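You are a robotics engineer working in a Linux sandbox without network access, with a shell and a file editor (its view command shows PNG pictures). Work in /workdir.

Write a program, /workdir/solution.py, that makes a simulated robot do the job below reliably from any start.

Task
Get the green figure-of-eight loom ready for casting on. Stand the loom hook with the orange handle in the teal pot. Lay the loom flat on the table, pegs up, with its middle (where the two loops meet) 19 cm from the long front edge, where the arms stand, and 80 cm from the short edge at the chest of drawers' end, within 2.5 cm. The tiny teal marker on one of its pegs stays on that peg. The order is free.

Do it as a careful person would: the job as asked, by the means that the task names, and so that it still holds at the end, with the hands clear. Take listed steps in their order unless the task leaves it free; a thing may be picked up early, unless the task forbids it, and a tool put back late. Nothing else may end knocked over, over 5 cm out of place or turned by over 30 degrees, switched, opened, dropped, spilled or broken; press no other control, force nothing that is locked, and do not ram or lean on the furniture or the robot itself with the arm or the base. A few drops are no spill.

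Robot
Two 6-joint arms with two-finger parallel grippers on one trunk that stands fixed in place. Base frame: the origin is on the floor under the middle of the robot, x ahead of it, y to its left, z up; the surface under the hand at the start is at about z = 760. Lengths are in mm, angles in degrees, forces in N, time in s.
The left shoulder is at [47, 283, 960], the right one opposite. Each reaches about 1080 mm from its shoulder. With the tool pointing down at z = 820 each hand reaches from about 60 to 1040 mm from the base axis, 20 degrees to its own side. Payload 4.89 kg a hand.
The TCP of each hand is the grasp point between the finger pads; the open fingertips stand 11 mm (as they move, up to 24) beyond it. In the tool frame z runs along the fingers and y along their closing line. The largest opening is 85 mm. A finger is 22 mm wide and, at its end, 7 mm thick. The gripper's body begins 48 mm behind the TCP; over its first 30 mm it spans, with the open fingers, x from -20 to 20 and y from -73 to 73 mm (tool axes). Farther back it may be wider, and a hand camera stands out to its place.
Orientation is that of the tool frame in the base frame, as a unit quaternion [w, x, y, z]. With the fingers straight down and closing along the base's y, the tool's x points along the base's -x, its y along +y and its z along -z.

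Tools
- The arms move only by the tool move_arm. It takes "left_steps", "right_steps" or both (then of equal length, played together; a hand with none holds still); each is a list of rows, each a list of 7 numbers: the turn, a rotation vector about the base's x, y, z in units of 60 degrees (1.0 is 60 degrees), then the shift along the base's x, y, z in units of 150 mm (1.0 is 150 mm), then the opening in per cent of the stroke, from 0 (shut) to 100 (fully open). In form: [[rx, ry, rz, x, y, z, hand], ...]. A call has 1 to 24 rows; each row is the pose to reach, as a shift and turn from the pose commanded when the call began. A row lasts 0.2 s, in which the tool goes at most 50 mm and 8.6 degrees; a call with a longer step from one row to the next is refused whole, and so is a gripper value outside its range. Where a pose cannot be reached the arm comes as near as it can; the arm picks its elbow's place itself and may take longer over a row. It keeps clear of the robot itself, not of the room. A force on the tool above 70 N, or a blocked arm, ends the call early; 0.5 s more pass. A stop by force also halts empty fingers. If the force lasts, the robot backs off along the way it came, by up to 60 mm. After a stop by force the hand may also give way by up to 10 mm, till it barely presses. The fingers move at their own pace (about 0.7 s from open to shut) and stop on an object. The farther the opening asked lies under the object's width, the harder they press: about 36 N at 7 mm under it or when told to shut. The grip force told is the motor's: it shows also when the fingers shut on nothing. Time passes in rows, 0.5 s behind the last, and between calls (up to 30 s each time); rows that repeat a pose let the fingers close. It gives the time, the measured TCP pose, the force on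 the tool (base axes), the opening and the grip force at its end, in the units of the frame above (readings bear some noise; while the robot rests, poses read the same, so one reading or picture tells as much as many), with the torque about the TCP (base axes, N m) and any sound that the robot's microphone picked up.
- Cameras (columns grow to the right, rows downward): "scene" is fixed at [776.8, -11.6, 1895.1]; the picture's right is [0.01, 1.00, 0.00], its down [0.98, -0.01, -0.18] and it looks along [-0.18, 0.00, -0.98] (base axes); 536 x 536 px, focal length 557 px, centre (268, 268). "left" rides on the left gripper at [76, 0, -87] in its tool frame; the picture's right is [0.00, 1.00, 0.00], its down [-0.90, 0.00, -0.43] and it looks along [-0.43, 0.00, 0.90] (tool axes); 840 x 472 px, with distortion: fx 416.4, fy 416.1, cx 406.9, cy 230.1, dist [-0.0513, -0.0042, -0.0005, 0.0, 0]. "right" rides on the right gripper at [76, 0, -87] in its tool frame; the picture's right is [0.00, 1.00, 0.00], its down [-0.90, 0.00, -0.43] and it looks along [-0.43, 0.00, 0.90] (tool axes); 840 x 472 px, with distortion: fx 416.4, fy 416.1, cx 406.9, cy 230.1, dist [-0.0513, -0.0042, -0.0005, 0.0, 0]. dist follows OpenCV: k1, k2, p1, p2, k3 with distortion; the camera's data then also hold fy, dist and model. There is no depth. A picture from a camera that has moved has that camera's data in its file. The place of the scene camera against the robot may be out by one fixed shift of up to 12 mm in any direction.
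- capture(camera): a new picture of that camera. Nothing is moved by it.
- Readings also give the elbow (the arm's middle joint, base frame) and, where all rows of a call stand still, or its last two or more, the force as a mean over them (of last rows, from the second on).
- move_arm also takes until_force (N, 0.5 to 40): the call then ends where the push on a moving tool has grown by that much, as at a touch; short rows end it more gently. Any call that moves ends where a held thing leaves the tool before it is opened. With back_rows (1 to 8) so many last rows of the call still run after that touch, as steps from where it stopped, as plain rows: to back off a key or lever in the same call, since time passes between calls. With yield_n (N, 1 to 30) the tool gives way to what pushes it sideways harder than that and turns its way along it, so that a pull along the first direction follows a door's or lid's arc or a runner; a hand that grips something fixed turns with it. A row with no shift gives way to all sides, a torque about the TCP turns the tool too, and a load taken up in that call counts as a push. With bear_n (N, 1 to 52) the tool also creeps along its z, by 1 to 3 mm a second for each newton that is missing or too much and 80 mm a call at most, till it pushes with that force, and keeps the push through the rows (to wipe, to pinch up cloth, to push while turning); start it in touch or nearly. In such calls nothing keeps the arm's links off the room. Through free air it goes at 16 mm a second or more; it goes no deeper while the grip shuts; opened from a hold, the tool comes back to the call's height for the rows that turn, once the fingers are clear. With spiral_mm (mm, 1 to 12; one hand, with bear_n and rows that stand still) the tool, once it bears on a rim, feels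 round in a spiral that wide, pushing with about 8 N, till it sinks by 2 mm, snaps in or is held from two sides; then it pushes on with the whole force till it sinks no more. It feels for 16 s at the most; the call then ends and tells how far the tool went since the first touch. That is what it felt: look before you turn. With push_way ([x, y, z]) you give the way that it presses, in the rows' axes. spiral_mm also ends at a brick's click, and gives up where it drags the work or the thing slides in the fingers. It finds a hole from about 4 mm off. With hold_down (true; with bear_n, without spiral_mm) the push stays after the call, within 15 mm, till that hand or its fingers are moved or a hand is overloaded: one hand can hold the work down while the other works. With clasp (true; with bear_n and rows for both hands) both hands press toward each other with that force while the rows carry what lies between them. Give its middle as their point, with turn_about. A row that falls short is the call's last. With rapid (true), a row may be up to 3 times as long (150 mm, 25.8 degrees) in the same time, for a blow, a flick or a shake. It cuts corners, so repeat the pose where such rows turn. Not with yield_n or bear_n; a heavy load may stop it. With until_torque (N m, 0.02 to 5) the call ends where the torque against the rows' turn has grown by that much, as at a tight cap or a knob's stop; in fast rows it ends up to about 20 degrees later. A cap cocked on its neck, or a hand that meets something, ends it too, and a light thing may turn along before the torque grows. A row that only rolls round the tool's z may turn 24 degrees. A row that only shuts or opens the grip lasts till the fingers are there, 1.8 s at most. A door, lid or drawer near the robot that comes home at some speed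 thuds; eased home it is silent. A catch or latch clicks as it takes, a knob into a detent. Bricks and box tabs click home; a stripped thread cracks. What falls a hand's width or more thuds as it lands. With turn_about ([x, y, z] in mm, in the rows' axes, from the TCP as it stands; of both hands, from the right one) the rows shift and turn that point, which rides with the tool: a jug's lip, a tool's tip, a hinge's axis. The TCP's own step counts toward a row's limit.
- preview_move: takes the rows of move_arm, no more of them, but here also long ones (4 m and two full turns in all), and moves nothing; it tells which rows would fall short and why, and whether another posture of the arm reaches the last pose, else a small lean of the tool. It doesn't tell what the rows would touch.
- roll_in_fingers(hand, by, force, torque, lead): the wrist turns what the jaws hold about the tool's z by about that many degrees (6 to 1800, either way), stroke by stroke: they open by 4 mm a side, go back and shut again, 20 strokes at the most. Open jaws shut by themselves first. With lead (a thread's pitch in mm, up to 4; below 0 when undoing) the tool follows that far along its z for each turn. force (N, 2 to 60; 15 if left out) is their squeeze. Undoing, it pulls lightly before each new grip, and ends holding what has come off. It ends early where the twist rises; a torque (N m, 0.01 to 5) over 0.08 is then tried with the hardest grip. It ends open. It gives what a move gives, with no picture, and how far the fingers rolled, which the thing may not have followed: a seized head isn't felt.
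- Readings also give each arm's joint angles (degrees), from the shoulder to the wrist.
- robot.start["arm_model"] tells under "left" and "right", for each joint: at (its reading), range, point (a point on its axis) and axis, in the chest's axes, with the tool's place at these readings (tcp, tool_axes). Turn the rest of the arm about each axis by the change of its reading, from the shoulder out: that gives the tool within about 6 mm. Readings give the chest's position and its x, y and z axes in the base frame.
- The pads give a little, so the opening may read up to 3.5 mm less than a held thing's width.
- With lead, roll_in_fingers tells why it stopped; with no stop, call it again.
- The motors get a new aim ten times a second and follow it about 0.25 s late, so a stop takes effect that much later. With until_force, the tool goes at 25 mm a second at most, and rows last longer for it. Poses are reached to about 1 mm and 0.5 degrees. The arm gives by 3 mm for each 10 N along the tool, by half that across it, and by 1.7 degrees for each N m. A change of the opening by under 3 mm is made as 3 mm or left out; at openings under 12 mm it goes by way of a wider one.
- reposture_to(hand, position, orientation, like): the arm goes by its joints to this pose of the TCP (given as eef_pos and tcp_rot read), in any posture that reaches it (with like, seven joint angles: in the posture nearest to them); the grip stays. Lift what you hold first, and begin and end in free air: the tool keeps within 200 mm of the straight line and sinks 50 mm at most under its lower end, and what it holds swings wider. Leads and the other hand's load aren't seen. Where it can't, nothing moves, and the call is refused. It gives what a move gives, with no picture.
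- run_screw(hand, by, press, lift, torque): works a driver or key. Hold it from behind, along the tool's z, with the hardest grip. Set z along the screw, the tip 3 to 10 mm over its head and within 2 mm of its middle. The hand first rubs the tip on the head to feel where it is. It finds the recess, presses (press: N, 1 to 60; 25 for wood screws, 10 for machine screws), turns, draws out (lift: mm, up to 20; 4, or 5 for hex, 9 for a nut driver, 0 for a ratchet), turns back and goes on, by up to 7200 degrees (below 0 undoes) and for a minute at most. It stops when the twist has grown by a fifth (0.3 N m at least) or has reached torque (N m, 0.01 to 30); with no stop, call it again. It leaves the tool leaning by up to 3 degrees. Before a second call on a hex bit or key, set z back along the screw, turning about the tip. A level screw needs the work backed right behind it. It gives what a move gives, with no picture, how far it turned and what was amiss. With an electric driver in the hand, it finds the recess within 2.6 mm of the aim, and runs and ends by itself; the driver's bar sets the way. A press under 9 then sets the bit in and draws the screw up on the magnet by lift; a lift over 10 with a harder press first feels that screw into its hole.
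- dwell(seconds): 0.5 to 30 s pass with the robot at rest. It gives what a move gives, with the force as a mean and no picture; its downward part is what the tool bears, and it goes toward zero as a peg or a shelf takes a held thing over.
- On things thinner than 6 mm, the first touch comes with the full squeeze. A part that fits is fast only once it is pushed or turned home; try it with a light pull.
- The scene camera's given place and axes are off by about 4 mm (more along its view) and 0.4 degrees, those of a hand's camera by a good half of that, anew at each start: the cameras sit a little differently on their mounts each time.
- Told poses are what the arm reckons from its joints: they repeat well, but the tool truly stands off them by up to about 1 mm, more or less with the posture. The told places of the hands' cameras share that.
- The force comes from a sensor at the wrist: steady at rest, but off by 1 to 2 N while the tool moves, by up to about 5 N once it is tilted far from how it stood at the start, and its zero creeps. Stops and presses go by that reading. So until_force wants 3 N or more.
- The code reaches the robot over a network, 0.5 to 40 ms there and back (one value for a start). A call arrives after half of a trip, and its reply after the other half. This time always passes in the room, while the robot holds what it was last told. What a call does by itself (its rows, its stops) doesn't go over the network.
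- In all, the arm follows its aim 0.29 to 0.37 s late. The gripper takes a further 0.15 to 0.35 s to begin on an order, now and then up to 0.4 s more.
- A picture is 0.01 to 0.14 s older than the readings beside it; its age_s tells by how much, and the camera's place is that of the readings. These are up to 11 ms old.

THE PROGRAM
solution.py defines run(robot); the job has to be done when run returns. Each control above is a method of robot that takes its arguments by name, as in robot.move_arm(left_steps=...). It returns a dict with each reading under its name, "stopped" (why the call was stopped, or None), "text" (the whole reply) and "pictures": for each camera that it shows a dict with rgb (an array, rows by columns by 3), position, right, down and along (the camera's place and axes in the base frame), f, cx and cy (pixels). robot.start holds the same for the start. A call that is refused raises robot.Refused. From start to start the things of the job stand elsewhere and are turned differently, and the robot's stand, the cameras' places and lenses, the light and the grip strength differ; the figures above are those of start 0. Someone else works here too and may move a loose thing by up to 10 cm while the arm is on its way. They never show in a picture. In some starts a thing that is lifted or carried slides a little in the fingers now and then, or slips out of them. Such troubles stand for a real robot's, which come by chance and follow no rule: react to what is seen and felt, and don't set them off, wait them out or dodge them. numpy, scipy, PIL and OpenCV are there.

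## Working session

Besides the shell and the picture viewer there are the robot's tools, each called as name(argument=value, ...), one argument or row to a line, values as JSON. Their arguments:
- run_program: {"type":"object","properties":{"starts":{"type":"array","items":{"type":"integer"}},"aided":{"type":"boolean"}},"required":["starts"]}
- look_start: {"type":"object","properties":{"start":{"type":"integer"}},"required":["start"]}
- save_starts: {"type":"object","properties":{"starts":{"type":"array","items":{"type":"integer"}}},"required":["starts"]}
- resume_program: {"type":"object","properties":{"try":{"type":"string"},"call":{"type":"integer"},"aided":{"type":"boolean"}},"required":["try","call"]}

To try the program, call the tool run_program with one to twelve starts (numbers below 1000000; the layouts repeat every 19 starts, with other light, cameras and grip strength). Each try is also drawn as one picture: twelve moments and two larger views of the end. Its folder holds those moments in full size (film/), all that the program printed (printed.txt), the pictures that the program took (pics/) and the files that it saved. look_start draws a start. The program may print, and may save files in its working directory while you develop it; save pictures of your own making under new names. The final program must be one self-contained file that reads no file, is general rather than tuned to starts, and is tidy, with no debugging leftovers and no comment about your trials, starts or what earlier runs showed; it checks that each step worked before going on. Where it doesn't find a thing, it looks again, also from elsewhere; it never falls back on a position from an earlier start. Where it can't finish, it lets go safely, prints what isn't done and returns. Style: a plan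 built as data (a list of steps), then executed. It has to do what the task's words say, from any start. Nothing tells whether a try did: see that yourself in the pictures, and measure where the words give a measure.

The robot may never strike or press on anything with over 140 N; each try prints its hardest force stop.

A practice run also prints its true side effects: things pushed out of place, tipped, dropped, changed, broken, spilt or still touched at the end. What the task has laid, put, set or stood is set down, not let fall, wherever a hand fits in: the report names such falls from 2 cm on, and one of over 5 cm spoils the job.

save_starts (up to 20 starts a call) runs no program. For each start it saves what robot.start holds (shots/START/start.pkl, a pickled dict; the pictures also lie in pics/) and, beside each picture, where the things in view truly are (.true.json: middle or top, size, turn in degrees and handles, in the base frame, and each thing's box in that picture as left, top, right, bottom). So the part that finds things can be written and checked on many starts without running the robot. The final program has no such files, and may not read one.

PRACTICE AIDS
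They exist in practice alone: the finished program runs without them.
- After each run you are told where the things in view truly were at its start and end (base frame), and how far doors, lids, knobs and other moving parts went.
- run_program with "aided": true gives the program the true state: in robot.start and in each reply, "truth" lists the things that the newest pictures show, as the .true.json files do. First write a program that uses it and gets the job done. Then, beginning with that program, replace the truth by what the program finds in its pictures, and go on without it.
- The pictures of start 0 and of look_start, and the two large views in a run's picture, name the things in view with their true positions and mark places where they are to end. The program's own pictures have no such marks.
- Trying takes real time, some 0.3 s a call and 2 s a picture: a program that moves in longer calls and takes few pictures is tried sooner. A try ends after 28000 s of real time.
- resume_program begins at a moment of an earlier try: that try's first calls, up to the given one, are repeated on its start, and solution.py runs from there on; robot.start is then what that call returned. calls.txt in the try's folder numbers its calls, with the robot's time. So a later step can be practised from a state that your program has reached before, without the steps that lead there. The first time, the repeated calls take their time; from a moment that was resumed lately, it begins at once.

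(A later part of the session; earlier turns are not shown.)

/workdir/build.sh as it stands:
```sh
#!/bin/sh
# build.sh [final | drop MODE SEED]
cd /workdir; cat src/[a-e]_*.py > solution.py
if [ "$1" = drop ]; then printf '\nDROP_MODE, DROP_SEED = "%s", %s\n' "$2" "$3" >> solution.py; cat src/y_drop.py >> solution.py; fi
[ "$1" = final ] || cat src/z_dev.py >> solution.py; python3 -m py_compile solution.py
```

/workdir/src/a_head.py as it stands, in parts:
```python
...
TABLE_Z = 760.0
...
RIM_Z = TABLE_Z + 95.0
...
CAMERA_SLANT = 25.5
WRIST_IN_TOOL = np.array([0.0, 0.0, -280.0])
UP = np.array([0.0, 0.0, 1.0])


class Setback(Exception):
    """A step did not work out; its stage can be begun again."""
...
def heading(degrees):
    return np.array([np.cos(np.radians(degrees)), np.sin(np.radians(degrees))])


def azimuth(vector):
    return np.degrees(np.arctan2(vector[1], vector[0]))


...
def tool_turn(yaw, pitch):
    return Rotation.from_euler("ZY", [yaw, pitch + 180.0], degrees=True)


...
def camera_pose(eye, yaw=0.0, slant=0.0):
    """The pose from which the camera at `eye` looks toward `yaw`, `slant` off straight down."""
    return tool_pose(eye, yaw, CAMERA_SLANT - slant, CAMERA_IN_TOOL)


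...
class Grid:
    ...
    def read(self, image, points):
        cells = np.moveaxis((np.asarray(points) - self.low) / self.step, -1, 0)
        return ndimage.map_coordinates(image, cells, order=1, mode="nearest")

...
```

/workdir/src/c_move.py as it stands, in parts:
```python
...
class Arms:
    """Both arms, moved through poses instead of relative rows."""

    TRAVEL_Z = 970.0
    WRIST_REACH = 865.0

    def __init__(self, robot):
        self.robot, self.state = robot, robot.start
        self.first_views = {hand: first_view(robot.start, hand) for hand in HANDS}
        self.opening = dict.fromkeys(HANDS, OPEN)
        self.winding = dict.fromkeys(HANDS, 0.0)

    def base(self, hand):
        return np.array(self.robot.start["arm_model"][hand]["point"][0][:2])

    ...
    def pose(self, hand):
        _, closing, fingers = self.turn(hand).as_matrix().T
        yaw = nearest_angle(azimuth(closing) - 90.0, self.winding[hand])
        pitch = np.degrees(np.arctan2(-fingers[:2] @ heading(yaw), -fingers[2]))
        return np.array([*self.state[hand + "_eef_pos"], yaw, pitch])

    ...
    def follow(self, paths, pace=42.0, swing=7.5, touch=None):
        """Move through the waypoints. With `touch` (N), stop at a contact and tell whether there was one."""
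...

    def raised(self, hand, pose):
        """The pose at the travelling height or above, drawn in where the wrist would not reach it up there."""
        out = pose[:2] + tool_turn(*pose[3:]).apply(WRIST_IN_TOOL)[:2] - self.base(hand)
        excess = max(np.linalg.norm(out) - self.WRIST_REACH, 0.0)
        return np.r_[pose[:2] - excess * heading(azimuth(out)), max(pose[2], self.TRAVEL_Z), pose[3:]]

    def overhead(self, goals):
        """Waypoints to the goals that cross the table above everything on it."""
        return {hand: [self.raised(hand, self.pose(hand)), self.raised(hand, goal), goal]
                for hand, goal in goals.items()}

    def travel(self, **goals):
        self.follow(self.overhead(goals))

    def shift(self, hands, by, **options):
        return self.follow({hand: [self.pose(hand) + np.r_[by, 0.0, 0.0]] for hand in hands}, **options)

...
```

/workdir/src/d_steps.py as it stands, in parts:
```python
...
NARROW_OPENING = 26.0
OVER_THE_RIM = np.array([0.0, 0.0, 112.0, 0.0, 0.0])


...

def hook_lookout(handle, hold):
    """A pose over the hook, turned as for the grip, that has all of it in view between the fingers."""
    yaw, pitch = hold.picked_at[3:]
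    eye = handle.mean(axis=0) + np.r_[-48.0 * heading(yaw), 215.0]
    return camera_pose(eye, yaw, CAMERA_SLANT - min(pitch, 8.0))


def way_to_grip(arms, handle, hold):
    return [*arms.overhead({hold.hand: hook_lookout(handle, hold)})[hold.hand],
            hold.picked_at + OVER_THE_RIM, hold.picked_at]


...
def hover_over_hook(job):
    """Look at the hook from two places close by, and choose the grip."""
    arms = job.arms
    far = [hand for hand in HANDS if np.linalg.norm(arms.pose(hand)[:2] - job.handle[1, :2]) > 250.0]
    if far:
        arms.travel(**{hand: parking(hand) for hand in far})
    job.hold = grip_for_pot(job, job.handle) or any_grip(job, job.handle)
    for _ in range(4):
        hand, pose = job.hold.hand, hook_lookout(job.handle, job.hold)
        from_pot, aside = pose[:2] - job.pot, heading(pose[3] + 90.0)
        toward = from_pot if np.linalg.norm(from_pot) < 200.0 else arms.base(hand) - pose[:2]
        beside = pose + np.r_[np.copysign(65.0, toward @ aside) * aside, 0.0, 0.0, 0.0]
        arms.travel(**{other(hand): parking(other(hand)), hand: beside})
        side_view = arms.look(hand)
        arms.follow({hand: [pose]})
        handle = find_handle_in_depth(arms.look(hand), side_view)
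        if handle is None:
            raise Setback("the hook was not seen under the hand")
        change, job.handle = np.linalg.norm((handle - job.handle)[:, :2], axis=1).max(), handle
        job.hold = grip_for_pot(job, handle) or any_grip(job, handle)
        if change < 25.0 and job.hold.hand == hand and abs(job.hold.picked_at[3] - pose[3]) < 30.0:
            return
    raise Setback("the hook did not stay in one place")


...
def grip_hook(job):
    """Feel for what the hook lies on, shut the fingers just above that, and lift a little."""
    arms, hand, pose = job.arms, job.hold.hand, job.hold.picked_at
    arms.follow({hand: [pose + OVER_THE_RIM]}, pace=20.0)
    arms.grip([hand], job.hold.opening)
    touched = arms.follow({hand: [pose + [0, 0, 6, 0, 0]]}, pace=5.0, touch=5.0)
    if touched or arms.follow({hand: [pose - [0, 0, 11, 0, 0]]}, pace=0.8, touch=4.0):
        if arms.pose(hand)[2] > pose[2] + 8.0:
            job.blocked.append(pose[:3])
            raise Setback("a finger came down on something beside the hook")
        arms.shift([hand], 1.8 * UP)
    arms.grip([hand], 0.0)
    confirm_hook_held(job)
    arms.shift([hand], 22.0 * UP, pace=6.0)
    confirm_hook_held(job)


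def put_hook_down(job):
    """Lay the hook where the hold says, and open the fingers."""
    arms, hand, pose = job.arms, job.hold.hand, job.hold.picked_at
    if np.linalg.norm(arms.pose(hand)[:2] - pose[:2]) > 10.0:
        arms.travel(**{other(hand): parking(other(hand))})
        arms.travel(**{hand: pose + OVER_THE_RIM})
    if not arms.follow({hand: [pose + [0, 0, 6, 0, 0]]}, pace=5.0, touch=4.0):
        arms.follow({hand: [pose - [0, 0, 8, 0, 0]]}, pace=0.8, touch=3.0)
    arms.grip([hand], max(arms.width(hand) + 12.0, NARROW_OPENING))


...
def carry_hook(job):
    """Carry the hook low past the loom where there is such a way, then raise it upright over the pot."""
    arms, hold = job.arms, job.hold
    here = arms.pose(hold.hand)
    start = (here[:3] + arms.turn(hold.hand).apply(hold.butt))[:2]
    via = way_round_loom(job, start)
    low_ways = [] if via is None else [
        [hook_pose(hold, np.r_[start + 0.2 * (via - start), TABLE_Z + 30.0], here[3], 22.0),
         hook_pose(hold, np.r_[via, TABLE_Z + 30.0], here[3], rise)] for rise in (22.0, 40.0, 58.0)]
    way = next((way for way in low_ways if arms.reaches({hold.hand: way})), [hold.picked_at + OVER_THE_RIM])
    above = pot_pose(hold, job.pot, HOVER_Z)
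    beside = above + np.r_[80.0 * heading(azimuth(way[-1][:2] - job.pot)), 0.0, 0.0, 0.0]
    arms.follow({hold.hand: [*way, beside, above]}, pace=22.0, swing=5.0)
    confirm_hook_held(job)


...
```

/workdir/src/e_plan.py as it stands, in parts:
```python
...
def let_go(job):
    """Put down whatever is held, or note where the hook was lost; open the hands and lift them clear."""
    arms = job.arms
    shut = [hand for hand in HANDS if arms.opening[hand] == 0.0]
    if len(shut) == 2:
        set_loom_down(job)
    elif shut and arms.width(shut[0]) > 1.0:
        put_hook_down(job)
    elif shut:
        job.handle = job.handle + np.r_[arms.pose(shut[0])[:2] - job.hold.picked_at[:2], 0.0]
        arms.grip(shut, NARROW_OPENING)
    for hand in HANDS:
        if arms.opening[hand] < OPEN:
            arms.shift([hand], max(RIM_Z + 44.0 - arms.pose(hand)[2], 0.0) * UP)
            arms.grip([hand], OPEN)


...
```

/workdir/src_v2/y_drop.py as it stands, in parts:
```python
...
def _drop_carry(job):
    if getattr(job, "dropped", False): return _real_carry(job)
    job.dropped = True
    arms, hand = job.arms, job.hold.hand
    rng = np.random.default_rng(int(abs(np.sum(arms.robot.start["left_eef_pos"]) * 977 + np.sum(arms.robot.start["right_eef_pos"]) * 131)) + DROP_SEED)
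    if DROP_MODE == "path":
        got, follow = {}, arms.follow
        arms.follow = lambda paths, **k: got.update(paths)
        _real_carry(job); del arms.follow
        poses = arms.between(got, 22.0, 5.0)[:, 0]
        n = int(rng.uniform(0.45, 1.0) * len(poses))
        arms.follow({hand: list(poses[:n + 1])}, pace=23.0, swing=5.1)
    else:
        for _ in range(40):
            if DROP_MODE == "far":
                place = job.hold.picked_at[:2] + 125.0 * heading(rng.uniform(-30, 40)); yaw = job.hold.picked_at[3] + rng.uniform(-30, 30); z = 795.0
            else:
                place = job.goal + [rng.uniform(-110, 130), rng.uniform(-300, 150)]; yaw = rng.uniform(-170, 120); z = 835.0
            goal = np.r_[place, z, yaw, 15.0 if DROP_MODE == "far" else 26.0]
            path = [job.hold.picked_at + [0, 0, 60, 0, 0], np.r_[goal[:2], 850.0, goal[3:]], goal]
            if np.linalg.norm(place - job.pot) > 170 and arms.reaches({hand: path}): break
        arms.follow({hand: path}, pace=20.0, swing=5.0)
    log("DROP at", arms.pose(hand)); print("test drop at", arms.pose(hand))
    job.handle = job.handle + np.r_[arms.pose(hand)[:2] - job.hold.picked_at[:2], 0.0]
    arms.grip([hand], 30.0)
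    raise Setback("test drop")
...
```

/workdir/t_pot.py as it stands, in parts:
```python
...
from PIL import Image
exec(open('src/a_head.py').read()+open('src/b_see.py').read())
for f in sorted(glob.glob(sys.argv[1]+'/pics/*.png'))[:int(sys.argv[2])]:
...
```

save_starts(
  starts=[220,221,222,223,224,225,226,227,228,229,230,231,232,233,234,235,236,237,238,239],
)

```text
shots/220: start.pkl, pics/000_scene.true.json, pics/000_right.true.json, pics/000_left.true.json
shots/221: start.pkl, pics/000_scene.true.json, pics/000_right.true.json, pics/000_left.true.json
shots/222: start.pkl, pics/000_scene.true.json, pics/000_right.true.json, pics/000_left.true.json
shots/223: start.pkl, pics/000_scene.true.json, pics/000_right.true.json, pics/000_left.true.json
shots/224: start.pkl, pics/000_scene.true.json, pics/000_right.true.json, pics/000_left.true.json
shots/225: start.pkl, pics/000_scene.true.json, pics/000_right.true.json, pics/000_left.true.json
shots/226: start.pkl, pics/000_scene.true.json, pics/000_right.true.json, pics/000_left.true.json
shots/227: start.pkl, pics/000_scene.true.json, pics/000_right.true.json, pics/000_left.true.json
shots/228: start.pkl, pics/000_scene.true.json, pics/000_right.true.json, pics/000_left.true.json
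shots/229: start.pkl, pics/000_scene.true.json, pics/000_right.true.json, pics/000_left.true.json
shots/230: start.pkl, pics/000_scene.true.json, pics/000_right.true.json, pics/000_left.true.json
shots/231: start.pkl, pics/000_scene.true.json, pics/000_right.true.json, pics/000_left.true.json
shots/232: start.pkl, pics/000_scene.true.json, pics/000_right.true.json, pics/000_left.true.json
shots/233: start.pkl, pics/000_scene.true.json, pics/000_right.true.json, pics/000_left.true.json
shots/234: start.pkl, pics/000_scene.true.json, pics/000_right.true.json, pics/000_left.true.json
shots/235: start.pkl, pics/000_scene.true.json, pics/000_right.true.json, pics/000_left.true.json
shots/236: start.pkl, pics/000_scene.true.json, pics/000_right.true.json, pics/000_left.true.json
shots/237: start.pkl, pics/000_scene.true.json, pics/000_right.true.json, pics/000_left.true.json
shots/238: start.pkl, pics/000_scene.true.json, pics/000_right.true.json, pics/000_left.true.json
shots/239: start.pkl, pics/000_scene.true.json, pics/000_right.true.json, pics/000_left.true.json
```

save_starts(
  starts=[240,241,242,243,244,245,246,247,248,249,250,251,252,253,254,255,256,257,258,259],
)

```text
shots/240: start.pkl, pics/000_scene.true.json, pics/000_right.true.json, pics/000_left.true.json
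shots/241: start.pkl, pics/000_scene.true.json, pics/000_right.true.json, pics/000_left.true.json
shots/242: start.pkl, pics/000_scene.true.json, pics/000_right.true.json, pics/000_left.true.json
shots/243: start.pkl, pics/000_scene.true.json, pics/000_right.true.json, pics/000_left.true.json
shots/244: start.pkl, pics/000_scene.true.json, pics/000_right.true.json, pics/000_left.true.json
shots/245: start.pkl, pics/000_scene.true.json, pics/000_right.true.json, pics/000_left.true.json
shots/246: start.pkl, pics/000_scene.true.json, pics/000_right.true.json, pics/000_left.true.json
shots/247: start.pkl, pics/000_scene.true.json, pics/000_right.true.json, pics/000_left.true.json
shots/248: start.pkl, pics/000_scene.true.json, pics/000_right.true.json, pics/000_left.true.json
shots/249: start.pkl, pics/000_scene.true.json, pics/000_right.true.json, pics/000_left.true.json
shots/250: start.pkl, pics/000_scene.true.json, pics/000_right.true.json, pics/000_left.true.json
shots/251: start.pkl, pics/000_scene.true.json, pics/000_right.true.json, pics/000_left.true.json
shots/252: start.pkl, pics/000_scene.true.json, pics/000_right.true.json, pics/000_left.true.json
shots/253: start.pkl, pics/000_scene.true.json, pics/000_right.true.json, pics/000_left.true.json
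shots/254: start.pkl, pics/000_scene.true.json, pics/000_right.true.json, pics/000_left.true.json
shots/255: start.pkl, pics/000_scene.true.json, pics/000_right.true.json, pics/000_left.true.json
shots/256: start.pkl, pics/000_scene.true.json, pics/000_right.true.json, pics/000_left.true.json
shots/257: start.pkl, pics/000_scene.true.json, pics/000_right.true.json, pics/000_left.true.json
shots/258: start.pkl, pics/000_scene.true.json, pics/000_right.true.json, pics/000_left.true.json
shots/259: start.pkl, pics/000_scene.true.json, pics/000_right.true.json, pics/000_left.true.json
```

save_starts(
  starts=[260,261,262,263,264,265,266,267,268,269,270,271,272,273,274,275,276,277,278,279],
)

```text
shots/260: start.pkl, pics/000_scene.true.json, pics/000_right.true.json, pics/000_left.true.json
shots/261: start.pkl, pics/000_scene.true.json, pics/000_right.true.json, pics/000_left.true.json
shots/262: start.pkl, pics/000_scene.true.json, pics/000_right.true.json, pics/000_left.true.json
shots/263: start.pkl, pics/000_scene.true.json, pics/000_right.true.json, pics/000_left.true.json
shots/264: start.pkl, pics/000_scene.true.json, pics/000_right.true.json, pics/000_left.true.json
shots/265: start.pkl, pics/000_scene.true.json, pics/000_right.true.json, pics/000_left.true.json
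shots/266: start.pkl, pics/000_scene.true.json, pics/000_right.true.json, pics/000_left.true.json
shots/267: start.pkl, pics/000_scene.true.json, pics/000_right.true.json, pics/000_left.true.json
shots/268: start.pkl, pics/000_scene.true.json, pics/000_right.true.json, pics/000_left.true.json
shots/269: start.pkl, pics/000_scene.true.json, pics/000_right.true.json, pics/000_left.true.json
shots/270: start.pkl, pics/000_scene.true.json, pics/000_right.true.json, pics/000_left.true.json
shots/271: start.pkl, pics/000_scene.true.json, pics/000_right.true.json, pics/000_left.true.json
shots/272: start.pkl, pics/000_scene.true.json, pics/000_right.true.json, pics/000_left.true.json
shots/273: start.pkl, pics/000_scene.true.json, pics/000_right.true.json, pics/000_left.true.json
shots/274: start.pkl, pics/000_scene.true.json, pics/000_right.true.json, pics/000_left.true.json
shots/275: start.pkl, pics/000_scene.true.json, pics/000_right.true.json, pics/000_left.true.json
shots/276: start.pkl, pics/000_scene.true.json, pics/000_right.true.json, pics/000_left.true.json
shots/277: start.pkl, pics/000_scene.true.json, pics/000_right.true.json, pics/000_left.true.json
shots/278: start.pkl, pics/000_scene.true.json, pics/000_right.true.json, pics/000_left.true.json
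shots/279: start.pkl, pics/000_scene.true.json, pics/000_right.true.json, pics/000_left.true.json
```

```bash
cd /workdir && python3 t_stats.py
```

```text
red median -0.07 | low 245L:-0.16 210R:-0.15 249R:-0.13 220L:-0.13 | high 272R:0.08 276R:0.01 229R:0.00 204R:-0.00
yellow median 0.01 | low 205R:-0.06 245L:-0.05 215R:-0.04 3L:-0.04 | high 272R:0.09 212L:0.07 16L:0.06 267L:0.06
level median 157.50 | low 274L:108.00 207R:116.00 272L:117.00 274R:117.00 | high 239R:212.00 219L:206.00 203L:199.00 8L:199.00
noise% median 0.60 | low 9L:0.27 247L:0.29 203L:0.31 259L:0.32 | high 7R:1.18 274L:1.17 215R:1.15 251L:1.15
sharp median 2.61 | low 9L:2.05 254R:2.06 224R:2.11 259R:2.11 | high 15L:3.22 242L:3.17 214R:3.15 11L:3.14
sat% median 0.00 | low 0L:0.00 1R:0.00 2R:0.00 7R:0.00 | high 239R:6.01 233R:3.48 219L:2.70 203L:2.70
f median 416.40 | low 0L:416.40 0R:416.40 1L:416.40 1R:416.40 | high 279R:416.40 279L:416.40 278R:416.40 278L:416.40
plain median 0.62 | low 274R:0.46 13R:0.47 239R:0.47 213R:0.49 | high 247L:0.73 225L:0.72 214L:0.72 261L:0.71
```

run_program(
  starts=[70,245,272,274,239,233,210],
)

```text
start 70: the program ran to its end; ended at 200 s after 119 calls; force stops 0; side effects: none; picture: runs/020_start70/film.png
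truly, at the start (base frame, mm): loom hook middle [830.0, 136.0, 766.0], turned -90.0 degrees; hook pot middle [362.0, -343.0, 808.0], turned 171.0 degrees; serpentine knitting loom middle [742.0, 99.0, 777.0], turned -90.0 degrees; craft table front top [440.0, 100.0, 760.0], turned -90.0 degrees; coil stitch marker middle [605.0, -184.0, 761.0], turned -90.0 degrees; oval stitch marker middle [604.0, -183.0, 761.0], turned -93.0 degrees; ring stitch marker middle [595.0, -235.0, 761.0], turned -90.0 degrees; ring stitch marker middle [640.0, -222.0, 761.0], turned -60.0 degrees; ring stitch marker middle [685.0, -228.0, 761.0], turned -30.0 degrees
truly, at the end (base frame, mm): loom hook middle [366.0, -363.0, 830.0], turned -90.0 degrees; hook pot middle [362.0, -343.0, 808.0], turned 171.0 degrees; serpentine knitting loom middle [501.0, 101.0, 777.0], turned -108.0 degrees; craft table front top [440.0, 100.0, 760.0], turned -90.0 degrees; yarn scale tare button middle [614.0, -640.0, 779.0], slid to -0.0 (shut 0.0, open 2.0)
truly, parts that move: yarn scale tare button slides from 0 (shut) to 2 (open) mm: -0 at the start, -0 to -0 on the way, -0 at the end; spot key slides from 0 (shut) to 1 (open) mm: -0 at the start, -0 to -0 on the way, -0 at the end; lamp key slides from 0 (shut) to 1 (open) mm: -0 at the start, -0 to -0 on the way, -0 at the end; reset key slides from 0 (shut) to 1 (open) mm: -0 at the start, -0 to -0 on the way, -0 at the end; count key slides from 0 (shut) to 1 (open) mm: -0 at the start, -0 to -0 on the way, -0 at the end
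lay the loom in its place: a move was stopped: stopped in row 7 (right hand): the held thing left the tool; the commanded pose is now the measured one
stand the hook in the pot: a move was stopped: stopped in row 4 (left hand): the held thing left the tool; the commanded pose is now the measured one
Done.

start 245: the program ran to its end; ended at 131 s after 72 calls; force stops 0; side effects: none; picture: runs/020_start245/film.png
truly, at the start (base frame, mm): loom hook middle [830.0, 186.0, 766.0], turned -90.0 degrees; hook pot middle [355.0, -242.0, 808.0], turned -126.0 degrees; serpentine knitting loom middle [742.0, 149.0, 777.0], turned -90.0 degrees; craft table front top [440.0, 150.0, 760.0], turned -90.0 degrees; ring stitch marker middle [595.0, -185.0, 761.0], turned -90.0 degrees; coil stitch marker middle [605.0, -134.0, 761.0], turned -90.0 degrees; oval stitch marker middle [604.0, -133.0, 761.0], turned -93.0 degrees; ring stitch marker middle [640.0, -172.0, 761.0], turned -60.0 degrees; ring stitch marker middle [685.0, -178.0, 761.0], turned -30.0 degrees; knitted swatch middle [693.0, -313.0, 765.0], its own corners [[590.0, -218.0, 765.0], [592.0, -405.0, 765.0], [790.0, -403.0, 765.0], [787.0, -216.0, 765.0]], 100% lying open; yarn needle middle [658.0, 555.0, 762.0], turned 6.0 degrees
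truly, at the end (base frame, mm): loom hook middle [357.0, -261.0, 830.0], turned -86.0 degrees; hook pot middle [355.0, -242.0, 808.0], turned -126.0 degrees; serpentine knitting loom middle [501.0, 155.0, 777.0], turned -107.0 degrees; craft table front top [440.0, 150.0, 760.0], turned -90.0 degrees; yarn scale tare button middle [614.0, -590.0, 779.0], slid to -0.0 (shut 0.0, open 2.0); reset key middle [635.0, 611.0, 777.0], slid to -0.0 (shut 0.0, open 1.0)
truly, parts that move: yarn scale tare button slides from 0 (shut) to 2 (open) mm: -0 at the start, -0 to -0 on the way, -0 at the end; spot key slides from 0 (shut) to 1 (open) mm: -0 at the start, -0 to -0 on the way, -0 at the end; lamp key slides from 0 (shut) to 1 (open) mm: -0 at the start, -0 to -0 on the way, -0 at the end; reset key slides from 0 (shut) to 1 (open) mm: -0 at the start, -0 to -0 on the way, -0 at the end; count key slides from 0 (shut) to 1 (open) mm: -0 at the start, -0 to -0 on the way, -0 at the end
Done.

start 272: the program ran to its end; ended at 121 s after 69 calls; force stops 0; side effects: none; picture: runs/020_start272/film.png
truly, at the start (base frame, mm): loom hook middle [830.0, 136.0, 766.0], turned -90.0 degrees; hook pot middle [515.0, -230.0, 808.0], turned 101.0 degrees; serpentine knitting loom middle [742.0, 99.0, 777.0], turned -90.0 degrees; craft table front top [440.0, 100.0, 760.0], turned -90.0 degrees; coil stitch marker middle [605.0, -184.0, 761.0], turned -90.0 degrees; oval stitch marker middle [604.0, -183.0, 761.0], turned -93.0 degrees; ring stitch marker middle [595.0, -235.0, 761.0], turned -90.0 degrees; ring stitch marker middle [640.0, -222.0, 761.0], turned -60.0 degrees; ring stitch marker middle [685.0, -228.0, 761.0], turned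 -30.0 degrees; knitted swatch middle [693.0, -363.0, 765.0], its own corners [[590.0, -268.0, 765.0], [592.0, -455.0, 765.0], [790.0, -453.0, 765.0], [787.0, -266.0, 765.0]], 100% lying open; spot key middle [865.0, -229.0, 773.0], slid to -0.0 (shut 0.0, open 1.0); lamp key middle [872.0, -208.0, 773.0], slid to -0.0 (shut 0.0, open 1.0); lamp remote middle [873.0, -203.0, 766.0], turned -110.0 degrees
truly, at the end (base frame, mm): loom hook middle [522.0, -249.0, 830.0], turned -77.0 degrees; hook pot middle [515.0, -230.0, 808.0], turned 101.0 degrees; serpentine knitting loom middle [501.0, 100.0, 777.0], turned -77.0 degrees; craft table front top [440.0, 100.0, 760.0], turned -90.0 degrees; yarn scale tare button middle [614.0, -640.0, 779.0], slid to -0.0 (shut 0.0, open 2.0)
truly, parts that move: spot key slides from 0 (shut) to 1 (open) mm: -0 at the start, -0 to -0 on the way, -0 at the end; lamp key slides from 0 (shut) to 1 (open) mm: -0 at the start, -0 to -0 on the way, -0 at the end; yarn scale tare button slides from 0 (shut) to 2 (open) mm: -0 at the start, -0 to -0 on the way, -0 at the end; reset key slides from 0 (shut) to 1 (open) mm: -0 at the start, -0 to -0 on the way, -0 at the end; count key slides from 0 (shut) to 1 (open) mm: -0 at the start, -0 to -0 on the way, -0 at the end
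Done.

start 274: the program ran to its end; ended at 127 s after 73 calls; force stops 0; side effects: none; picture: runs/020_start274/film.png
truly, at the start (base frame, mm): loom hook middle [830.0, 136.0, 766.0], turned -90.0 degrees; hook pot middle [396.0, -354.0, 808.0], turned 119.0 degrees; serpentine knitting loom middle [742.0, 99.0, 777.0], turned -90.0 degrees; craft table front top [440.0, 100.0, 760.0], turned -90.0 degrees; knitted swatch middle [693.0, -363.0, 765.0], its own corners [[590.0, -268.0, 765.0], [592.0, -455.0, 765.0], [790.0, -453.0, 765.0], [787.0, -266.0, 765.0]], 100% lying open; ring stitch marker middle [595.0, -235.0, 761.0], turned -90.0 degrees; ring stitch marker middle [640.0, -222.0, 761.0], turned -60.0 degrees; ring stitch marker middle [685.0, -228.0, 761.0], turned -30.0 degrees; coil stitch marker middle [605.0, -184.0, 761.0], turned -90.0 degrees; oval stitch marker middle [604.0, -183.0, 761.0], turned -93.0 degrees; spot key middle [865.0, -229.0, 773.0], slid to -0.0 (shut 0.0, open 1.0); lamp key middle [872.0, -208.0, 773.0], slid to -0.0 (shut 0.0, open 1.0); lamp remote middle [873.0, -203.0, 766.0], turned -110.0 degrees; yarn scale middle [700.0, -585.0, 769.0], turned -90.0 degrees; yarn scale tare button middle [614.0, -640.0, 779.0], slid to -0.0 (shut 0.0, open 2.0); coil stitch marker middle [688.0, 15.0, 772.0], turned -90.0 degrees
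truly, at the end (base frame, mm): loom hook middle [401.0, -375.0, 830.0], turned -88.0 degrees; hook pot middle [396.0, -354.0, 808.0], turned 119.0 degrees; serpentine knitting loom middle [502.0, 96.0, 777.0], turned -108.0 degrees; craft table front top [440.0, 100.0, 760.0], turned -90.0 degrees; yarn scale tare button middle [614.0, -640.0, 779.0], slid to -0.0 (shut 0.0, open 2.0)
truly, parts that move: spot key slides from 0 (shut) to 1 (open) mm: -0 at the start, -0 to -0 on the way, -0 at the end; lamp key slides from 0 (shut) to 1 (open) mm: -0 at the start, -0 to -0 on the way, -0 at the end; yarn scale tare button slides from 0 (shut) to 2 (open) mm: -0 at the start, -0 to -0 on the way, -0 at the end; reset key slides from 0 (shut) to 1 (open) mm: -0 at the start, -0 to -0 on the way, -0 at the end; count key slides from 0 (shut) to 1 (open) mm: -0 at the start, -0 to -0 on the way, -0 at the end
Done.

start 239: the program ran to its end; ended at 126 s after 75 calls; force stops 0; side effects: none; picture: runs/020_start239/film.png
truly, at the start (base frame, mm): loom hook middle [780.0, 186.0, 766.0], turned -90.0 degrees; hook pot middle [384.0, -410.0, 808.0], turned 159.0 degrees; serpentine knitting loom middle [692.0, 149.0, 777.0], turned -90.0 degrees; craft table front top [390.0, 150.0, 760.0], turned -90.0 degrees; knitted swatch middle [643.0, -313.0, 765.0], its own corners [[540.0, -218.0, 765.0], [542.0, -405.0, 765.0], [740.0, -403.0, 765.0], [737.0, -216.0, 765.0]], 100% lying open; ring stitch marker middle [635.0, -178.0, 761.0], turned -30.0 degrees; ring stitch marker middle [590.0, -172.0, 761.0], turned -60.0 degrees; ring stitch marker middle [545.0, -185.0, 761.0], turned -90.0 degrees; coil stitch marker middle [555.0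, -133.0, 761.0], turned -90.0 degrees; oval stitch marker middle [554.0, -133.0, 761.0], turned -93.0 degrees; spot key middle [815.0, -179.0, 773.0], slid to -0.0 (shut 0.0, open 1.0); lamp key middle [822.0, -158.0, 773.0], slid to -0.0 (shut 0.0, open 1.0); lamp remote middle [823.0, -153.0, 766.0], turned -110.0 degrees; yarn scale middle [650.0, -535.0, 769.0], turned -90.0 degrees; yarn cake middle [855.0, -510.0, 788.0], turned 145.0 degrees; yarn scale tare button middle [564.0, -590.0, 779.0], slid to -0.0 (shut 0.0, open 2.0)
truly, at the end (base frame, mm): loom hook middle [385.0, -429.0, 829.0], turned -90.0 degrees; hook pot middle [384.0, -410.0, 808.0], turned 159.0 degrees; serpentine knitting loom middle [455.0, 151.0, 777.0], turned -108.0 degrees; craft table front top [390.0, 150.0, 760.0], turned -90.0 degrees; yarn scale tare button middle [564.0, -590.0, 779.0], slid to -0.0 (shut 0.0, open 2.0); reset key middle [585.0, 611.0, 777.0], slid to -0.0 (shut 0.0, open 1.0); count key middle [600.0, 628.0, 777.0], slid to -0.0 (shut 0.0, open 1.0); row counter middle [610.0, 620.0, 768.0], turned -97.0 degrees
truly, parts that move: spot key slides from 0 (shut) to 1 (open) mm: -0 at the start, -0 to -0 on the way, -0 at the end; lamp key slides from 0 (shut) to 1 (open) mm: -0 at the start, -0 to -0 on the way, -0 at the end; yarn scale tare button slides from 0 (shut) to 2 (open) mm: -0 at the start, -0 to -0 on the way, -0 at the end; reset key slides from 0 (shut) to 1 (open) mm: -0 at the start, -0 to -0 on the way, -0 at the end; count key slides from 0 (shut) to 1 (open) mm: -0 at the start, -0 to -0 on the way, -0 at the end
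Done.

start 233: the program ran to its end; ended at 121 s after 69 calls; force stops 0; side effects: none; picture: runs/020_start233/film.png
truly, at the start (base frame, mm): loom hook middle [880.0, 186.0, 766.0], turned -90.0 degrees; hook pot middle [568.0, -374.0, 808.0], turned -154.0 degrees; serpentine knitting loom middle [792.0, 149.0, 777.0], turned -90.0 degrees; craft table front top [490.0, 150.0, 760.0], turned -90.0 degrees; yarn needle middle [708.0, 555.0, 762.0], turned 6.0 degrees; reset key middle [685.0, 611.0, 777.0], slid to -0.0 (shut 0.0, open 1.0); count key middle [700.0, 628.0, 777.0], slid to -0.0 (shut 0.0, open 1.0); row counter middle [710.0, 620.0, 768.0], turned -97.0 degrees; ring stitch marker middle [645.0, -185.0, 761.0], turned -90.0 degrees; oval stitch marker middle [654.0, -133.0, 761.0], turned -93.0 degrees; coil stitch marker middle [738.0, 65.0, 772.0], turned -90.0 degrees; ring stitch marker middle [690.0, -172.0, 761.0], turned -60.0 degrees
truly, at the end (base frame, mm): loom hook middle [575.0, -393.0, 829.0], turned -78.0 degrees; hook pot middle [568.0, -374.0, 808.0], turned -154.0 degrees; serpentine knitting loom middle [550.0, 149.0, 777.0], turned -107.0 degrees; craft table front top [490.0, 150.0, 760.0], turned -90.0 degrees
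truly, parts that move: reset key slides from 0 (shut) to 1 (open) mm: -0 at the start, -0 to -0 on the way, -0 at the end; count key slides from 0 (shut) to 1 (open) mm: -0 at the start, -0 to -0 on the way, -0 at the end; yarn scale tare button slides from 0 (shut) to 2 (open) mm: -0 at the start, -0 to -0 on the way, -0 at the end; spot key slides from 0 (shut) to 1 (open) mm: -0 at the start, -0 to -0 on the way, -0 at the end; lamp key slides from 0 (shut) to 1 (open) mm: -0 at the start, -0 to -0 on the way, -0 at the end
Done.

start 210: the program ran to its end; ended at 132 s after 74 calls; force stops 0; side effects: none; picture: runs/020_start210/film.png
truly, at the start (base frame, mm): loom hook middle [880.0, 186.0, 766.0], turned -90.0 degrees; hook pot middle [431.0, -356.0, 808.0], turned -84.0 degrees; serpentine knitting loom middle [792.0, 150.0, 777.0], turned -90.0 degrees; craft table front top [490.0, 150.0, 760.0], turned -90.0 degrees; ring stitch marker middle [645.0, -185.0, 761.0], turned -90.0 degrees; oval stitch marker middle [654.0, -133.0, 761.0], turned -93.0 degrees; ring stitch marker middle [690.0, -172.0, 761.0], turned -60.0 degrees; ring stitch marker middle [735.0, -178.0, 761.0], turned -30.0 degrees; knitted swatch middle [744.0, -313.0, 765.0], its own corners [[640.0, -218.0, 765.0], [642.0, -405.0, 765.0], [840.0, -403.0, 765.0], [837.0, -216.0, 765.0]], 100% lying open
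truly, at the end (base frame, mm): loom hook middle [436.0, -376.0, 830.0], turned -88.0 degrees; hook pot middle [431.0, -356.0, 808.0], turned -84.0 degrees; serpentine knitting loom middle [550.0, 150.0, 777.0], turned -108.0 degrees; craft table front top [490.0, 150.0, 760.0], turned -90.0 degrees
truly, parts that move: yarn scale tare button slides from 0 (shut) to 2 (open) mm: -0 at the start, -0 to -0 on the way, -0 at the end; spot key slides from 0 (shut) to 1 (open) mm: -0 at the start, -0 to -0 on the way, -0 at the end; lamp key slides from 0 (shut) to 1 (open) mm: -0 at the start, -0 to -0 on the way, -0 at the end; reset key slides from 0 (shut) to 1 (open) mm: -0 at the start, -0 to -0 on the way, -0 at the end; count key slides from 0 (shut) to 1 (open) mm: -0 at the start, -0 to -0 on the way, -0 at the end
Done.
```

```bash
cd /workdir && for d in runs/020_*; do echo $d; grep -h "   bow" $d/log.txt | tr -s ' ' | cut -c1-220; done
```

```text
runs/020_start210
 bow [ 0.3 48. 0. ] room [21 30 38 46 54 62 71 77 73 69 66 62 59 55 50 45 41 36 32 28 26 25 27 30 35 42 51] straight [21 30 38 46 54 60 55 52 49 41 33 25 17 11 5 3 3 3 1 2 6 12 18 26 33 42 51]
runs/020_start233
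 bow [-0.1 48.5 0. ] room [13 22 30 38 47 55 63 72 73 70 66 62 59 54 49 44 39 34 28 24 22 21 22 26 31 38 47] straight [13 22 30 38 47 55 56 52 50 41 33 25 17 10 5 0 2 1 1 0 2 7 13 21 29 38 47]
runs/020_start239
 bow [ 0.4 47.7 0. ] room [14 19 22 24 25 19 16 16 22 22 24 25 24 24 25 29 34 37 33 29 26 25 27 30 35 42 51] straight [14 19 24 29 28 19 11 4 2 8 1 6 6 0 8 4 2 3 3 3 6 12 18 26 33 42 51]
runs/020_start245
 bow [ 0.9 48.7 0. ] room [11 19 28 37 46 56 65 74 74 71 67 64 60 56 51 46 41 37 32 28 26 26 27 30 35 43 51] straight [11 19 28 36 45 53 55 51 47 42 33 25 18 11 6 2 3 2 1 2 6 12 19 26 33 42 51]
runs/020_start272
 bow [0. 0. 0.] room [14 25 35 45 56 66 71 69 66 64 63 59 54 49 45 40 37 33 30 27 25 23 22 21 21 20] straight [14 25 35 45 56 66 71 69 66 64 63 59 54 49 45 40 37 33 30 27 25 23 22 21 21 20]
runs/020_start274
 bow [-0.7 48.2 0. ] room [14 22 31 39 48 57 65 74 72 68 64 60 56 52 46 41 36 31 26 22 19 18 19 23 28 35 44] straight [14 22 31 39 47 55 55 51 47 40 32 23 16 9 3 1 1 1 0 2 1 4 10 18 26 35 44]
runs/020_start70
 bow [ 0.2 48.7 0. ] room [12 21 29 37 46 54 63 72 74 70 67 63 59 55 50 45 40 36 31 28 25 25 26 30 35 42 51] straight [12 21 29 37 46 54 55 51 47 42 33 25 17 11 5 2 1 1 0 2 6 11 18 25 33 42 51]
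 bow [-2.4 31.6 0. ] room [45 53 61 65 59 54 49 46 43 41 38 35 33 30 27 25 24 24 25 28 32 39 47] straight [45 53 61 62 53 44 36 28 21 15 10 6 4 1 1 4 7 12 18 24 30 38 47]
```

```bash
cd /workdir && ./build.sh drop far 3 && echo built
```

```text
built
```

run_program(
  starts=[73,210,233],
)

```text
start 73: the program ran to its end; ended at 172 s after 102 calls; force stops 0; side effects: none; picture: runs/021_start73/film.png
truly, at the start (base frame, mm): loom hook middle [880.0, 186.0, 766.0], turned -90.0 degrees; hook pot middle [488.0, -228.0, 808.0], turned 5.0 degrees; serpentine knitting loom middle [792.0, 149.0, 777.0], turned -90.0 degrees; craft table front top [490.0, 150.0, 760.0], turned -90.0 degrees; ring stitch marker middle [645.0, -185.0, 761.0], turned -90.0 degrees; coil stitch marker middle [655.0, -134.0, 761.0], turned -90.0 degrees; oval stitch marker middle [654.0, -133.0, 761.0], turned -93.0 degrees; ring stitch marker middle [690.0, -172.0, 761.0], turned -60.0 degrees; ring stitch marker middle [735.0, -178.0, 761.0], turned -30.0 degrees; knitted swatch middle [743.0, -313.0, 765.0], its own corners [[640.0, -218.0, 765.0], [642.0, -405.0, 765.0], [840.0, -403.0, 765.0], [837.0, -216.0, 765.0]], 100% lying open
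truly, at the end (base frame, mm): loom hook middle [492.0, -246.0, 831.0], turned -74.0 degrees; hook pot middle [488.0, -228.0, 808.0], turned 5.0 degrees; serpentine knitting loom middle [550.0, 148.0, 777.0], turned -107.0 degrees; craft table front top [490.0, 150.0, 760.0], turned -90.0 degrees
truly, parts that move: yarn scale tare button slides from 0 (shut) to 2 (open) mm: -0 at the start, -0 to -0 on the way, -0 at the end; spot key slides from 0 (shut) to 1 (open) mm: -0 at the start, -0 to -0 on the way, -0 at the end; lamp key slides from 0 (shut) to 1 (open) mm: -0 at the start, -0 to -0 on the way, -0 at the end; reset key slides from 0 (shut) to 1 (open) mm: -0 at the start, -0 to -0 on the way, -0 at the end; count key slides from 0 (shut) to 1 (open) mm: -0 at the start, -0 to -0 on the way, -0 at the end
test drop at [ 933.4  143.6  796.1 -158.2   15.1]
stand the hook in the pot: test drop
Done.

start 210: the program ran to its end; ended at 178 s after 103 calls; force stops 0; side effects: none; picture: runs/021_start210/film.png
truly, at the start (base frame, mm): loom hook middle [880.0, 186.0, 766.0], turned -90.0 degrees; hook pot middle [431.0, -356.0, 808.0], turned -84.0 degrees; serpentine knitting loom middle [792.0, 150.0, 777.0], turned -90.0 degrees; craft table front top [490.0, 150.0, 760.0], turned -90.0 degrees; ring stitch marker middle [645.0, -185.0, 761.0], turned -90.0 degrees; oval stitch marker middle [654.0, -133.0, 761.0], turned -93.0 degrees; ring stitch marker middle [690.0, -172.0, 761.0], turned -60.0 degrees; ring stitch marker middle [735.0, -178.0, 761.0], turned -30.0 degrees; knitted swatch middle [744.0, -313.0, 765.0], its own corners [[640.0, -218.0, 765.0], [642.0, -405.0, 765.0], [840.0, -403.0, 765.0],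 [837.0, -216.0, 765.0]], 100% lying open
truly, at the end (base frame, mm): loom hook middle [436.0, -376.0, 830.0], turned -88.0 degrees; hook pot middle [431.0, -356.0, 808.0], turned -84.0 degrees; serpentine knitting loom middle [550.0, 149.0, 777.0], turned -107.0 degrees; craft table front top [490.0, 150.0, 760.0], turned -90.0 degrees
truly, parts that move: yarn scale tare button slides from 0 (shut) to 2 (open) mm: -0 at the start, -0 to -0 on the way, -0 at the end; spot key slides from 0 (shut) to 1 (open) mm: -0 at the start, -0 to -0 on the way, -0 at the end; lamp key slides from 0 (shut) to 1 (open) mm: -0 at the start, -0 to -0 on the way, -0 at the end; reset key slides from 0 (shut) to 1 (open) mm: -0 at the start, -0 to -0 on the way, -0 at the end; count key slides from 0 (shut) to 1 (open) mm: -0 at the start, -0 to -0 on the way, -0 at the end
test drop at [ 946.   212.1  795.6 -110.6   15. ]
stand the hook in the pot: test drop
Done.

start 233: the program ran to its end; ended at 182 s after 164 calls; force stops 0; side effects: none; picture: runs/021_start233/film.png
truly, at the start (base frame, mm): loom hook middle [880.0, 186.0, 766.0], turned -90.0 degrees; hook pot middle [568.0, -374.0, 808.0], turned -154.0 degrees; serpentine knitting loom middle [792.0, 149.0, 777.0], turned -90.0 degrees; craft table front top [490.0, 150.0, 760.0], turned -90.0 degrees; yarn needle middle [708.0, 555.0, 762.0], turned 6.0 degrees; reset key middle [685.0, 611.0, 777.0], slid to -0.0 (shut 0.0, open 1.0); count key middle [700.0, 628.0, 777.0], slid to -0.0 (shut 0.0, open 1.0); row counter middle [710.0, 620.0, 768.0], turned -97.0 degrees; ring stitch marker middle [645.0, -185.0, 761.0], turned -90.0 degrees; oval stitch marker middle [654.0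, -133.0, 761.0], turned -93.0 degrees; coil stitch marker middle [738.0, 65.0, 772.0], turned -90.0 degrees; ring stitch marker middle [690.0, -172.0, 761.0], turned -60.0 degrees
truly, at the end (base frame, mm): loom hook middle [575.0, -392.0, 829.0], turned -78.0 degrees; hook pot middle [568.0, -374.0, 808.0], turned -154.0 degrees; serpentine knitting loom middle [550.0, 149.0, 777.0], turned -108.0 degrees; craft table front top [490.0, 150.0, 760.0], turned -90.0 degrees
truly, parts that move: reset key slides from 0 (shut) to 1 (open) mm: -0 at the start, -0 to -0 on the way, -0 at the end; count key slides from 0 (shut) to 1 (open) mm: -0 at the start, -0 to -0 on the way, -0 at the end; yarn scale tare button slides from 0 (shut) to 2 (open) mm: -0 at the start, -0 to -0 on the way, -0 at the end; spot key slides from 0 (shut) to 1 (open) mm: -0 at the start, -0 to -0 on the way, -0 at the end; lamp key slides from 0 (shut) to 1 (open) mm: -0 at the start, -0 to -0 on the way, -0 at the end
test drop at [ 948.9  183.4  795.9 -129.9   15.6]
stand the hook in the pot: test drop
stand the hook in the pot: the hook is out of reach
Done.
```

```bash
cd /workdir && grep -v "^   ->" runs/021_start233/log.txt | sed -n '/DROP/,$p' | cut -c1-290 | awk '/preview/{n++; if(n>5 && n<52) next} {print}' | head -48
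```

```text
DROP at [ 948.9  183.4  795.9 -129.9   15.6]
   #50 t80.6 l[948.8 183.4 794.9] w30.4 F[-0.5  0.1  0.7]   
   !! Setback('test drop')
   #51 t82.0 l[948.8 183.3 898.9] w30.4 F[-0.5  0.2 -0.2]   
   #52 t83.7 l[948.3 183.8 899.4] w85.2 F[-0.1  0.  -0.2]   
== hook_in_pot t 83.7
   #54 t86.3 r[ 538.5 -376.5 1045. ] w85.2 F[-0.1 -0.1  0.5]   
   #55 capture {'camera': 'right'}
   pot [ 568.  -376.5]
== find_hook t 86.3
   #56 preview ['left_steps'] left hand would fall short: row 2, 3, 4, 5 (row 2: joint 3 at its end (1 is at the shoulder); short by 1.0 mm and 4.0 degrees; no clear posture reaches the last pose from here; it does with the tool turned by [0.0, -30.0, 0.0] degrees about the base axes)
   #58 t91.5 l[ 882.2  254.3 1014.4] w85.2 F[ 0.3 -0.3 -0.5]   
   #59 capture {'camera': 'left'}
   shaft [1001.4  246.5  765.5] 0.005
   shaft [941.  175.3 765.5] 0.379
== hover_over_hook t 91.5
   #60 t94.2 r[ 429.8 -659.8 1170.1] w85.2 F[ 0.5  1.1 -0.1]   
    grip_for_pot ('left', array([ 944.6,  179.5,  787.2, -130.3,   26. ]), np.float64(-77.47066303709514), 'room', np.float64(276.9))
   #63 t99.3 l[912.5 242.  883.9] w85.2 F[-0.6  0.2  0.5] r[ 430.1 -660.3 1169.8] w85.2 F[ 0.   0.8 -0.8]   
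   #64 capture {'camera': 'left'}
   #65 t100.5 l[959.7 198.6 884.8] w85.2 F[-0.7 -0.3  0.1]   
   #66 capture {'camera': 'left'}
   shaft [941.8 175.8 765.5] 0.146
   shaft [1002.1  246.9  765.5] 0.022
   shaft [941.1 176.8 765.5] 0.43
   shaft [1001.5  248.2  765.5] 0.006
   tri [1002.3  247.1  761. ]
   tri [940.9 174.6 761.7]
   #67 preview ['left_steps'] left hand would fall short: row 3 (row 3: joint 3 at its end (1 is at the shoulder); short by 8.0 mm and 0.0 degrees; another posture of the arm reaches the last pose)
   #68 preview ['right_steps'] right hand would fall short: row 4, 5, 6, 7 (row 4: the arm would meet the other arm; short by 14.0 mm and 2.0 degrees; no clear posture reaches the last pose from here)
   #69 preview ['left_steps'] left hand would fall short: row 3 (row 3: joint 3 at its end (1 is at the shoulder); short by 8.0 mm and 0.0 degrees; another posture of the arm reaches the last pose)
   #70 preview ['right_steps'] right hand would fall short: row 4, 5, 6, 7 (row 4: the arm would meet the other arm; short by 14.0 mm and 2.0 degrees; no clear posture reaches the last pose from here)
    grip_for_pot None
   #117 preview ['left_steps'] left hand would fall short: row 3, 4, 6, 7, 8 (row 3: joint 3 at its end (1 is at the shoulder); short by 6.0 mm and 34.0 degrees; no clear posture reaches the last pose from here)
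   #118 preview ['right_steps'] right hand would fall short: row 5, 6, 7 (row 5: joint 3 at its end (1 is at the shoulder); short by 281.0 mm and 0.0 degrees; no clear posture reaches the last pose from here)
   !! Setback('the hook is out of reach')
== hook_in_pot t 100.5
   #120 t104.0 r[ 538.8 -375.8 1045.5] w85.2 F[-0.3  0.5 -0.1]   
   #121 capture {'camera': 'right'}
   pot [ 568.  -376.5]
== find_hook t 104.0
   #122 preview ['left_steps'] left hand would fall short: row 5 (row 5: joint 3 at its end (1 is at the shoulder); short by 71.0 mm and 0.0 degrees; no clear posture reaches the last pose from here; it does with the tool turned by [0.0, -30.0, 0.0] degrees about the base axes)
   #124 t109.3 l[ 879.6  251.3 1015.4] w85.2 F[ 0.2 -0.1 -0.4]   
   #125 capture {'camera': 'left'}
   shaft [1000.7  246.4  765.5] 0.005
   shaft [940.4 175.5 765.5] 0.374
== hover_over_hook t 109.3
   #126 t112.1 r[ 430.  -660.6 1169.5] w85.2 F[ 0.1  0.6 -0.5]   
```

```bash
cd /workdir && python3 - <<'EOF'
def sub(path, old, new):
    s = open(path).read()
    assert s.count(old) == 1, (path, old, s.count(old))
    open(path, "w").write(s.replace(old, new))
A, B, C, D, E = "src/a_head.py", "src/b_see.py", "src/c_move.py", "src/d_steps.py", "src/e_plan.py"
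sub(C, "    TRAVEL_Z = 970.0\n    WRIST_REACH = 865.0\n\n", "")
sub(A, "WRIST_IN_TOOL = np.array([0.0, 0.0, -280.0])\n", "WRIST_IN_TOOL = np.array([0.0, 0.0, -280.0])\nOVER_THE_RIM_Z = RIM_Z + 44.0\nTRAVEL_Z = TABLE_Z + 210.0\nWRIST_REACH = 865.0\n")
sub(C, '''    def raised(self, hand, pose):
        """The pose at the travelling height or above, drawn in where the wrist would not reach it up there."""
        out = pose[:2] + tool_turn(*pose[3:]).apply(WRIST_IN_TOOL)[:2] - self.base(hand)
        excess = max(np.linalg.norm(out) - self.WRIST_REACH, 0.0)
        return np.r_[pose[:2] - excess * heading(azimuth(out)), max(pose[2], self.TRAVEL_Z), pose[3:]]
''', '''    def raised(self, hand, pose, z=TRAVEL_Z):
        """The pose at this height or above, drawn in where the wrist would not reach it up there."""
        z = max(pose[2], z)
        out = pose[:2] + tool_turn(*pose[3:]).apply(WRIST_IN_TOOL)[:2] - self.base(hand)
        excess = max(np.linalg.norm(out) - WRIST_REACH + 0.4 * (z - TRAVEL_Z), 0.0)
        return np.r_[pose[:2] - excess * heading(azimuth(out)), z, pose[3:]]
''')
sub(E, "            arms.shift([hand], max(RIM_Z + 44.0 - arms.pose(hand)[2], 0.0) * UP)\n", "            arms.follow({hand: [arms.raised(hand, arms.pose(hand), OVER_THE_RIM_Z)]})\n")
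sub(D, "OVER_THE_RIM = np.array([0.0, 0.0, 112.0, 0.0, 0.0])\n", "")
sub(D, '''def hook_lookout(handle, hold):''', '''def hook_lookout(arms, handle, hold):''')
sub(D, '''    return camera_pose(eye, yaw, CAMERA_SLANT - min(pitch, 8.0))


def way_to_grip(arms, handle, hold):
    return [*arms.overhead({hold.hand: hook_lookout(handle, hold)})[hold.hand],
            hold.picked_at + OVER_THE_RIM, hold.picked_at]
''', '''    return arms.raised(hold.hand, camera_pose(eye, yaw, CAMERA_SLANT - min(pitch, 8.0)), RIM_Z)


def above_grip(arms, hold):
    return arms.raised(hold.hand, hold.picked_at, OVER_THE_RIM_Z)


def way_to_grip(arms, handle, hold):
    lookout = hook_lookout(arms, handle, hold)
    return [*arms.overhead({hold.hand: lookout})[hold.hand], above_grip(arms, hold), hold.picked_at]
''')
sub(D, "hook_lookout(job.handle, job.hold)", "hook_lookout(arms, job.handle, job.hold)")
sub(D, "    arms.follow({hand: [pose + OVER_THE_RIM]}, pace=20.0)\n", "    arms.follow({hand: [above_grip(arms, job.hold)]}, pace=20.0)\n")
sub(D, "arms.travel(**{hand: pose + OVER_THE_RIM})", "arms.travel(**{hand: above_grip(arms, job.hold)})")
sub(D, "[hold.picked_at + OVER_THE_RIM])", "[above_grip(arms, hold)])")
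sub("src/y_drop.py", "125.0 * heading(rng.uniform(-30, 40)); yaw = job.hold.picked_at[3] + rng.uniform(-30, 30)", "112.0 * heading(rng.uniform(-15, 25)); yaw = job.hold.picked_at[3] + rng.uniform(-25, 25)")
sub("src/y_drop.py", "path = [job.hold.picked_at + [0, 0, 60, 0, 0], np.r_[goal[:2], 850.0, goal[3:]], goal]", "path = [job.hold.picked_at + [0, 0, 30, 0, 0], np.r_[goal[:2], 805.0 if DROP_MODE == 'far' else 850.0, goal[3:]], goal]")
sub("src/y_drop.py", '15.0 if DROP_MODE == "far"', '6.0 if DROP_MODE == "far"')
sub("src/y_drop.py", "z = 795.0", "z = 802.0")
EOF
grep -n "OVER_THE_RIM\b" src/*.py; awk 'length>120' src/[a-e]_*.py; ./build.sh drop far 5; python3 -m pyflakes solution.py 2>&1 | head
```

```text
python3.13: No module named pyflakes
```

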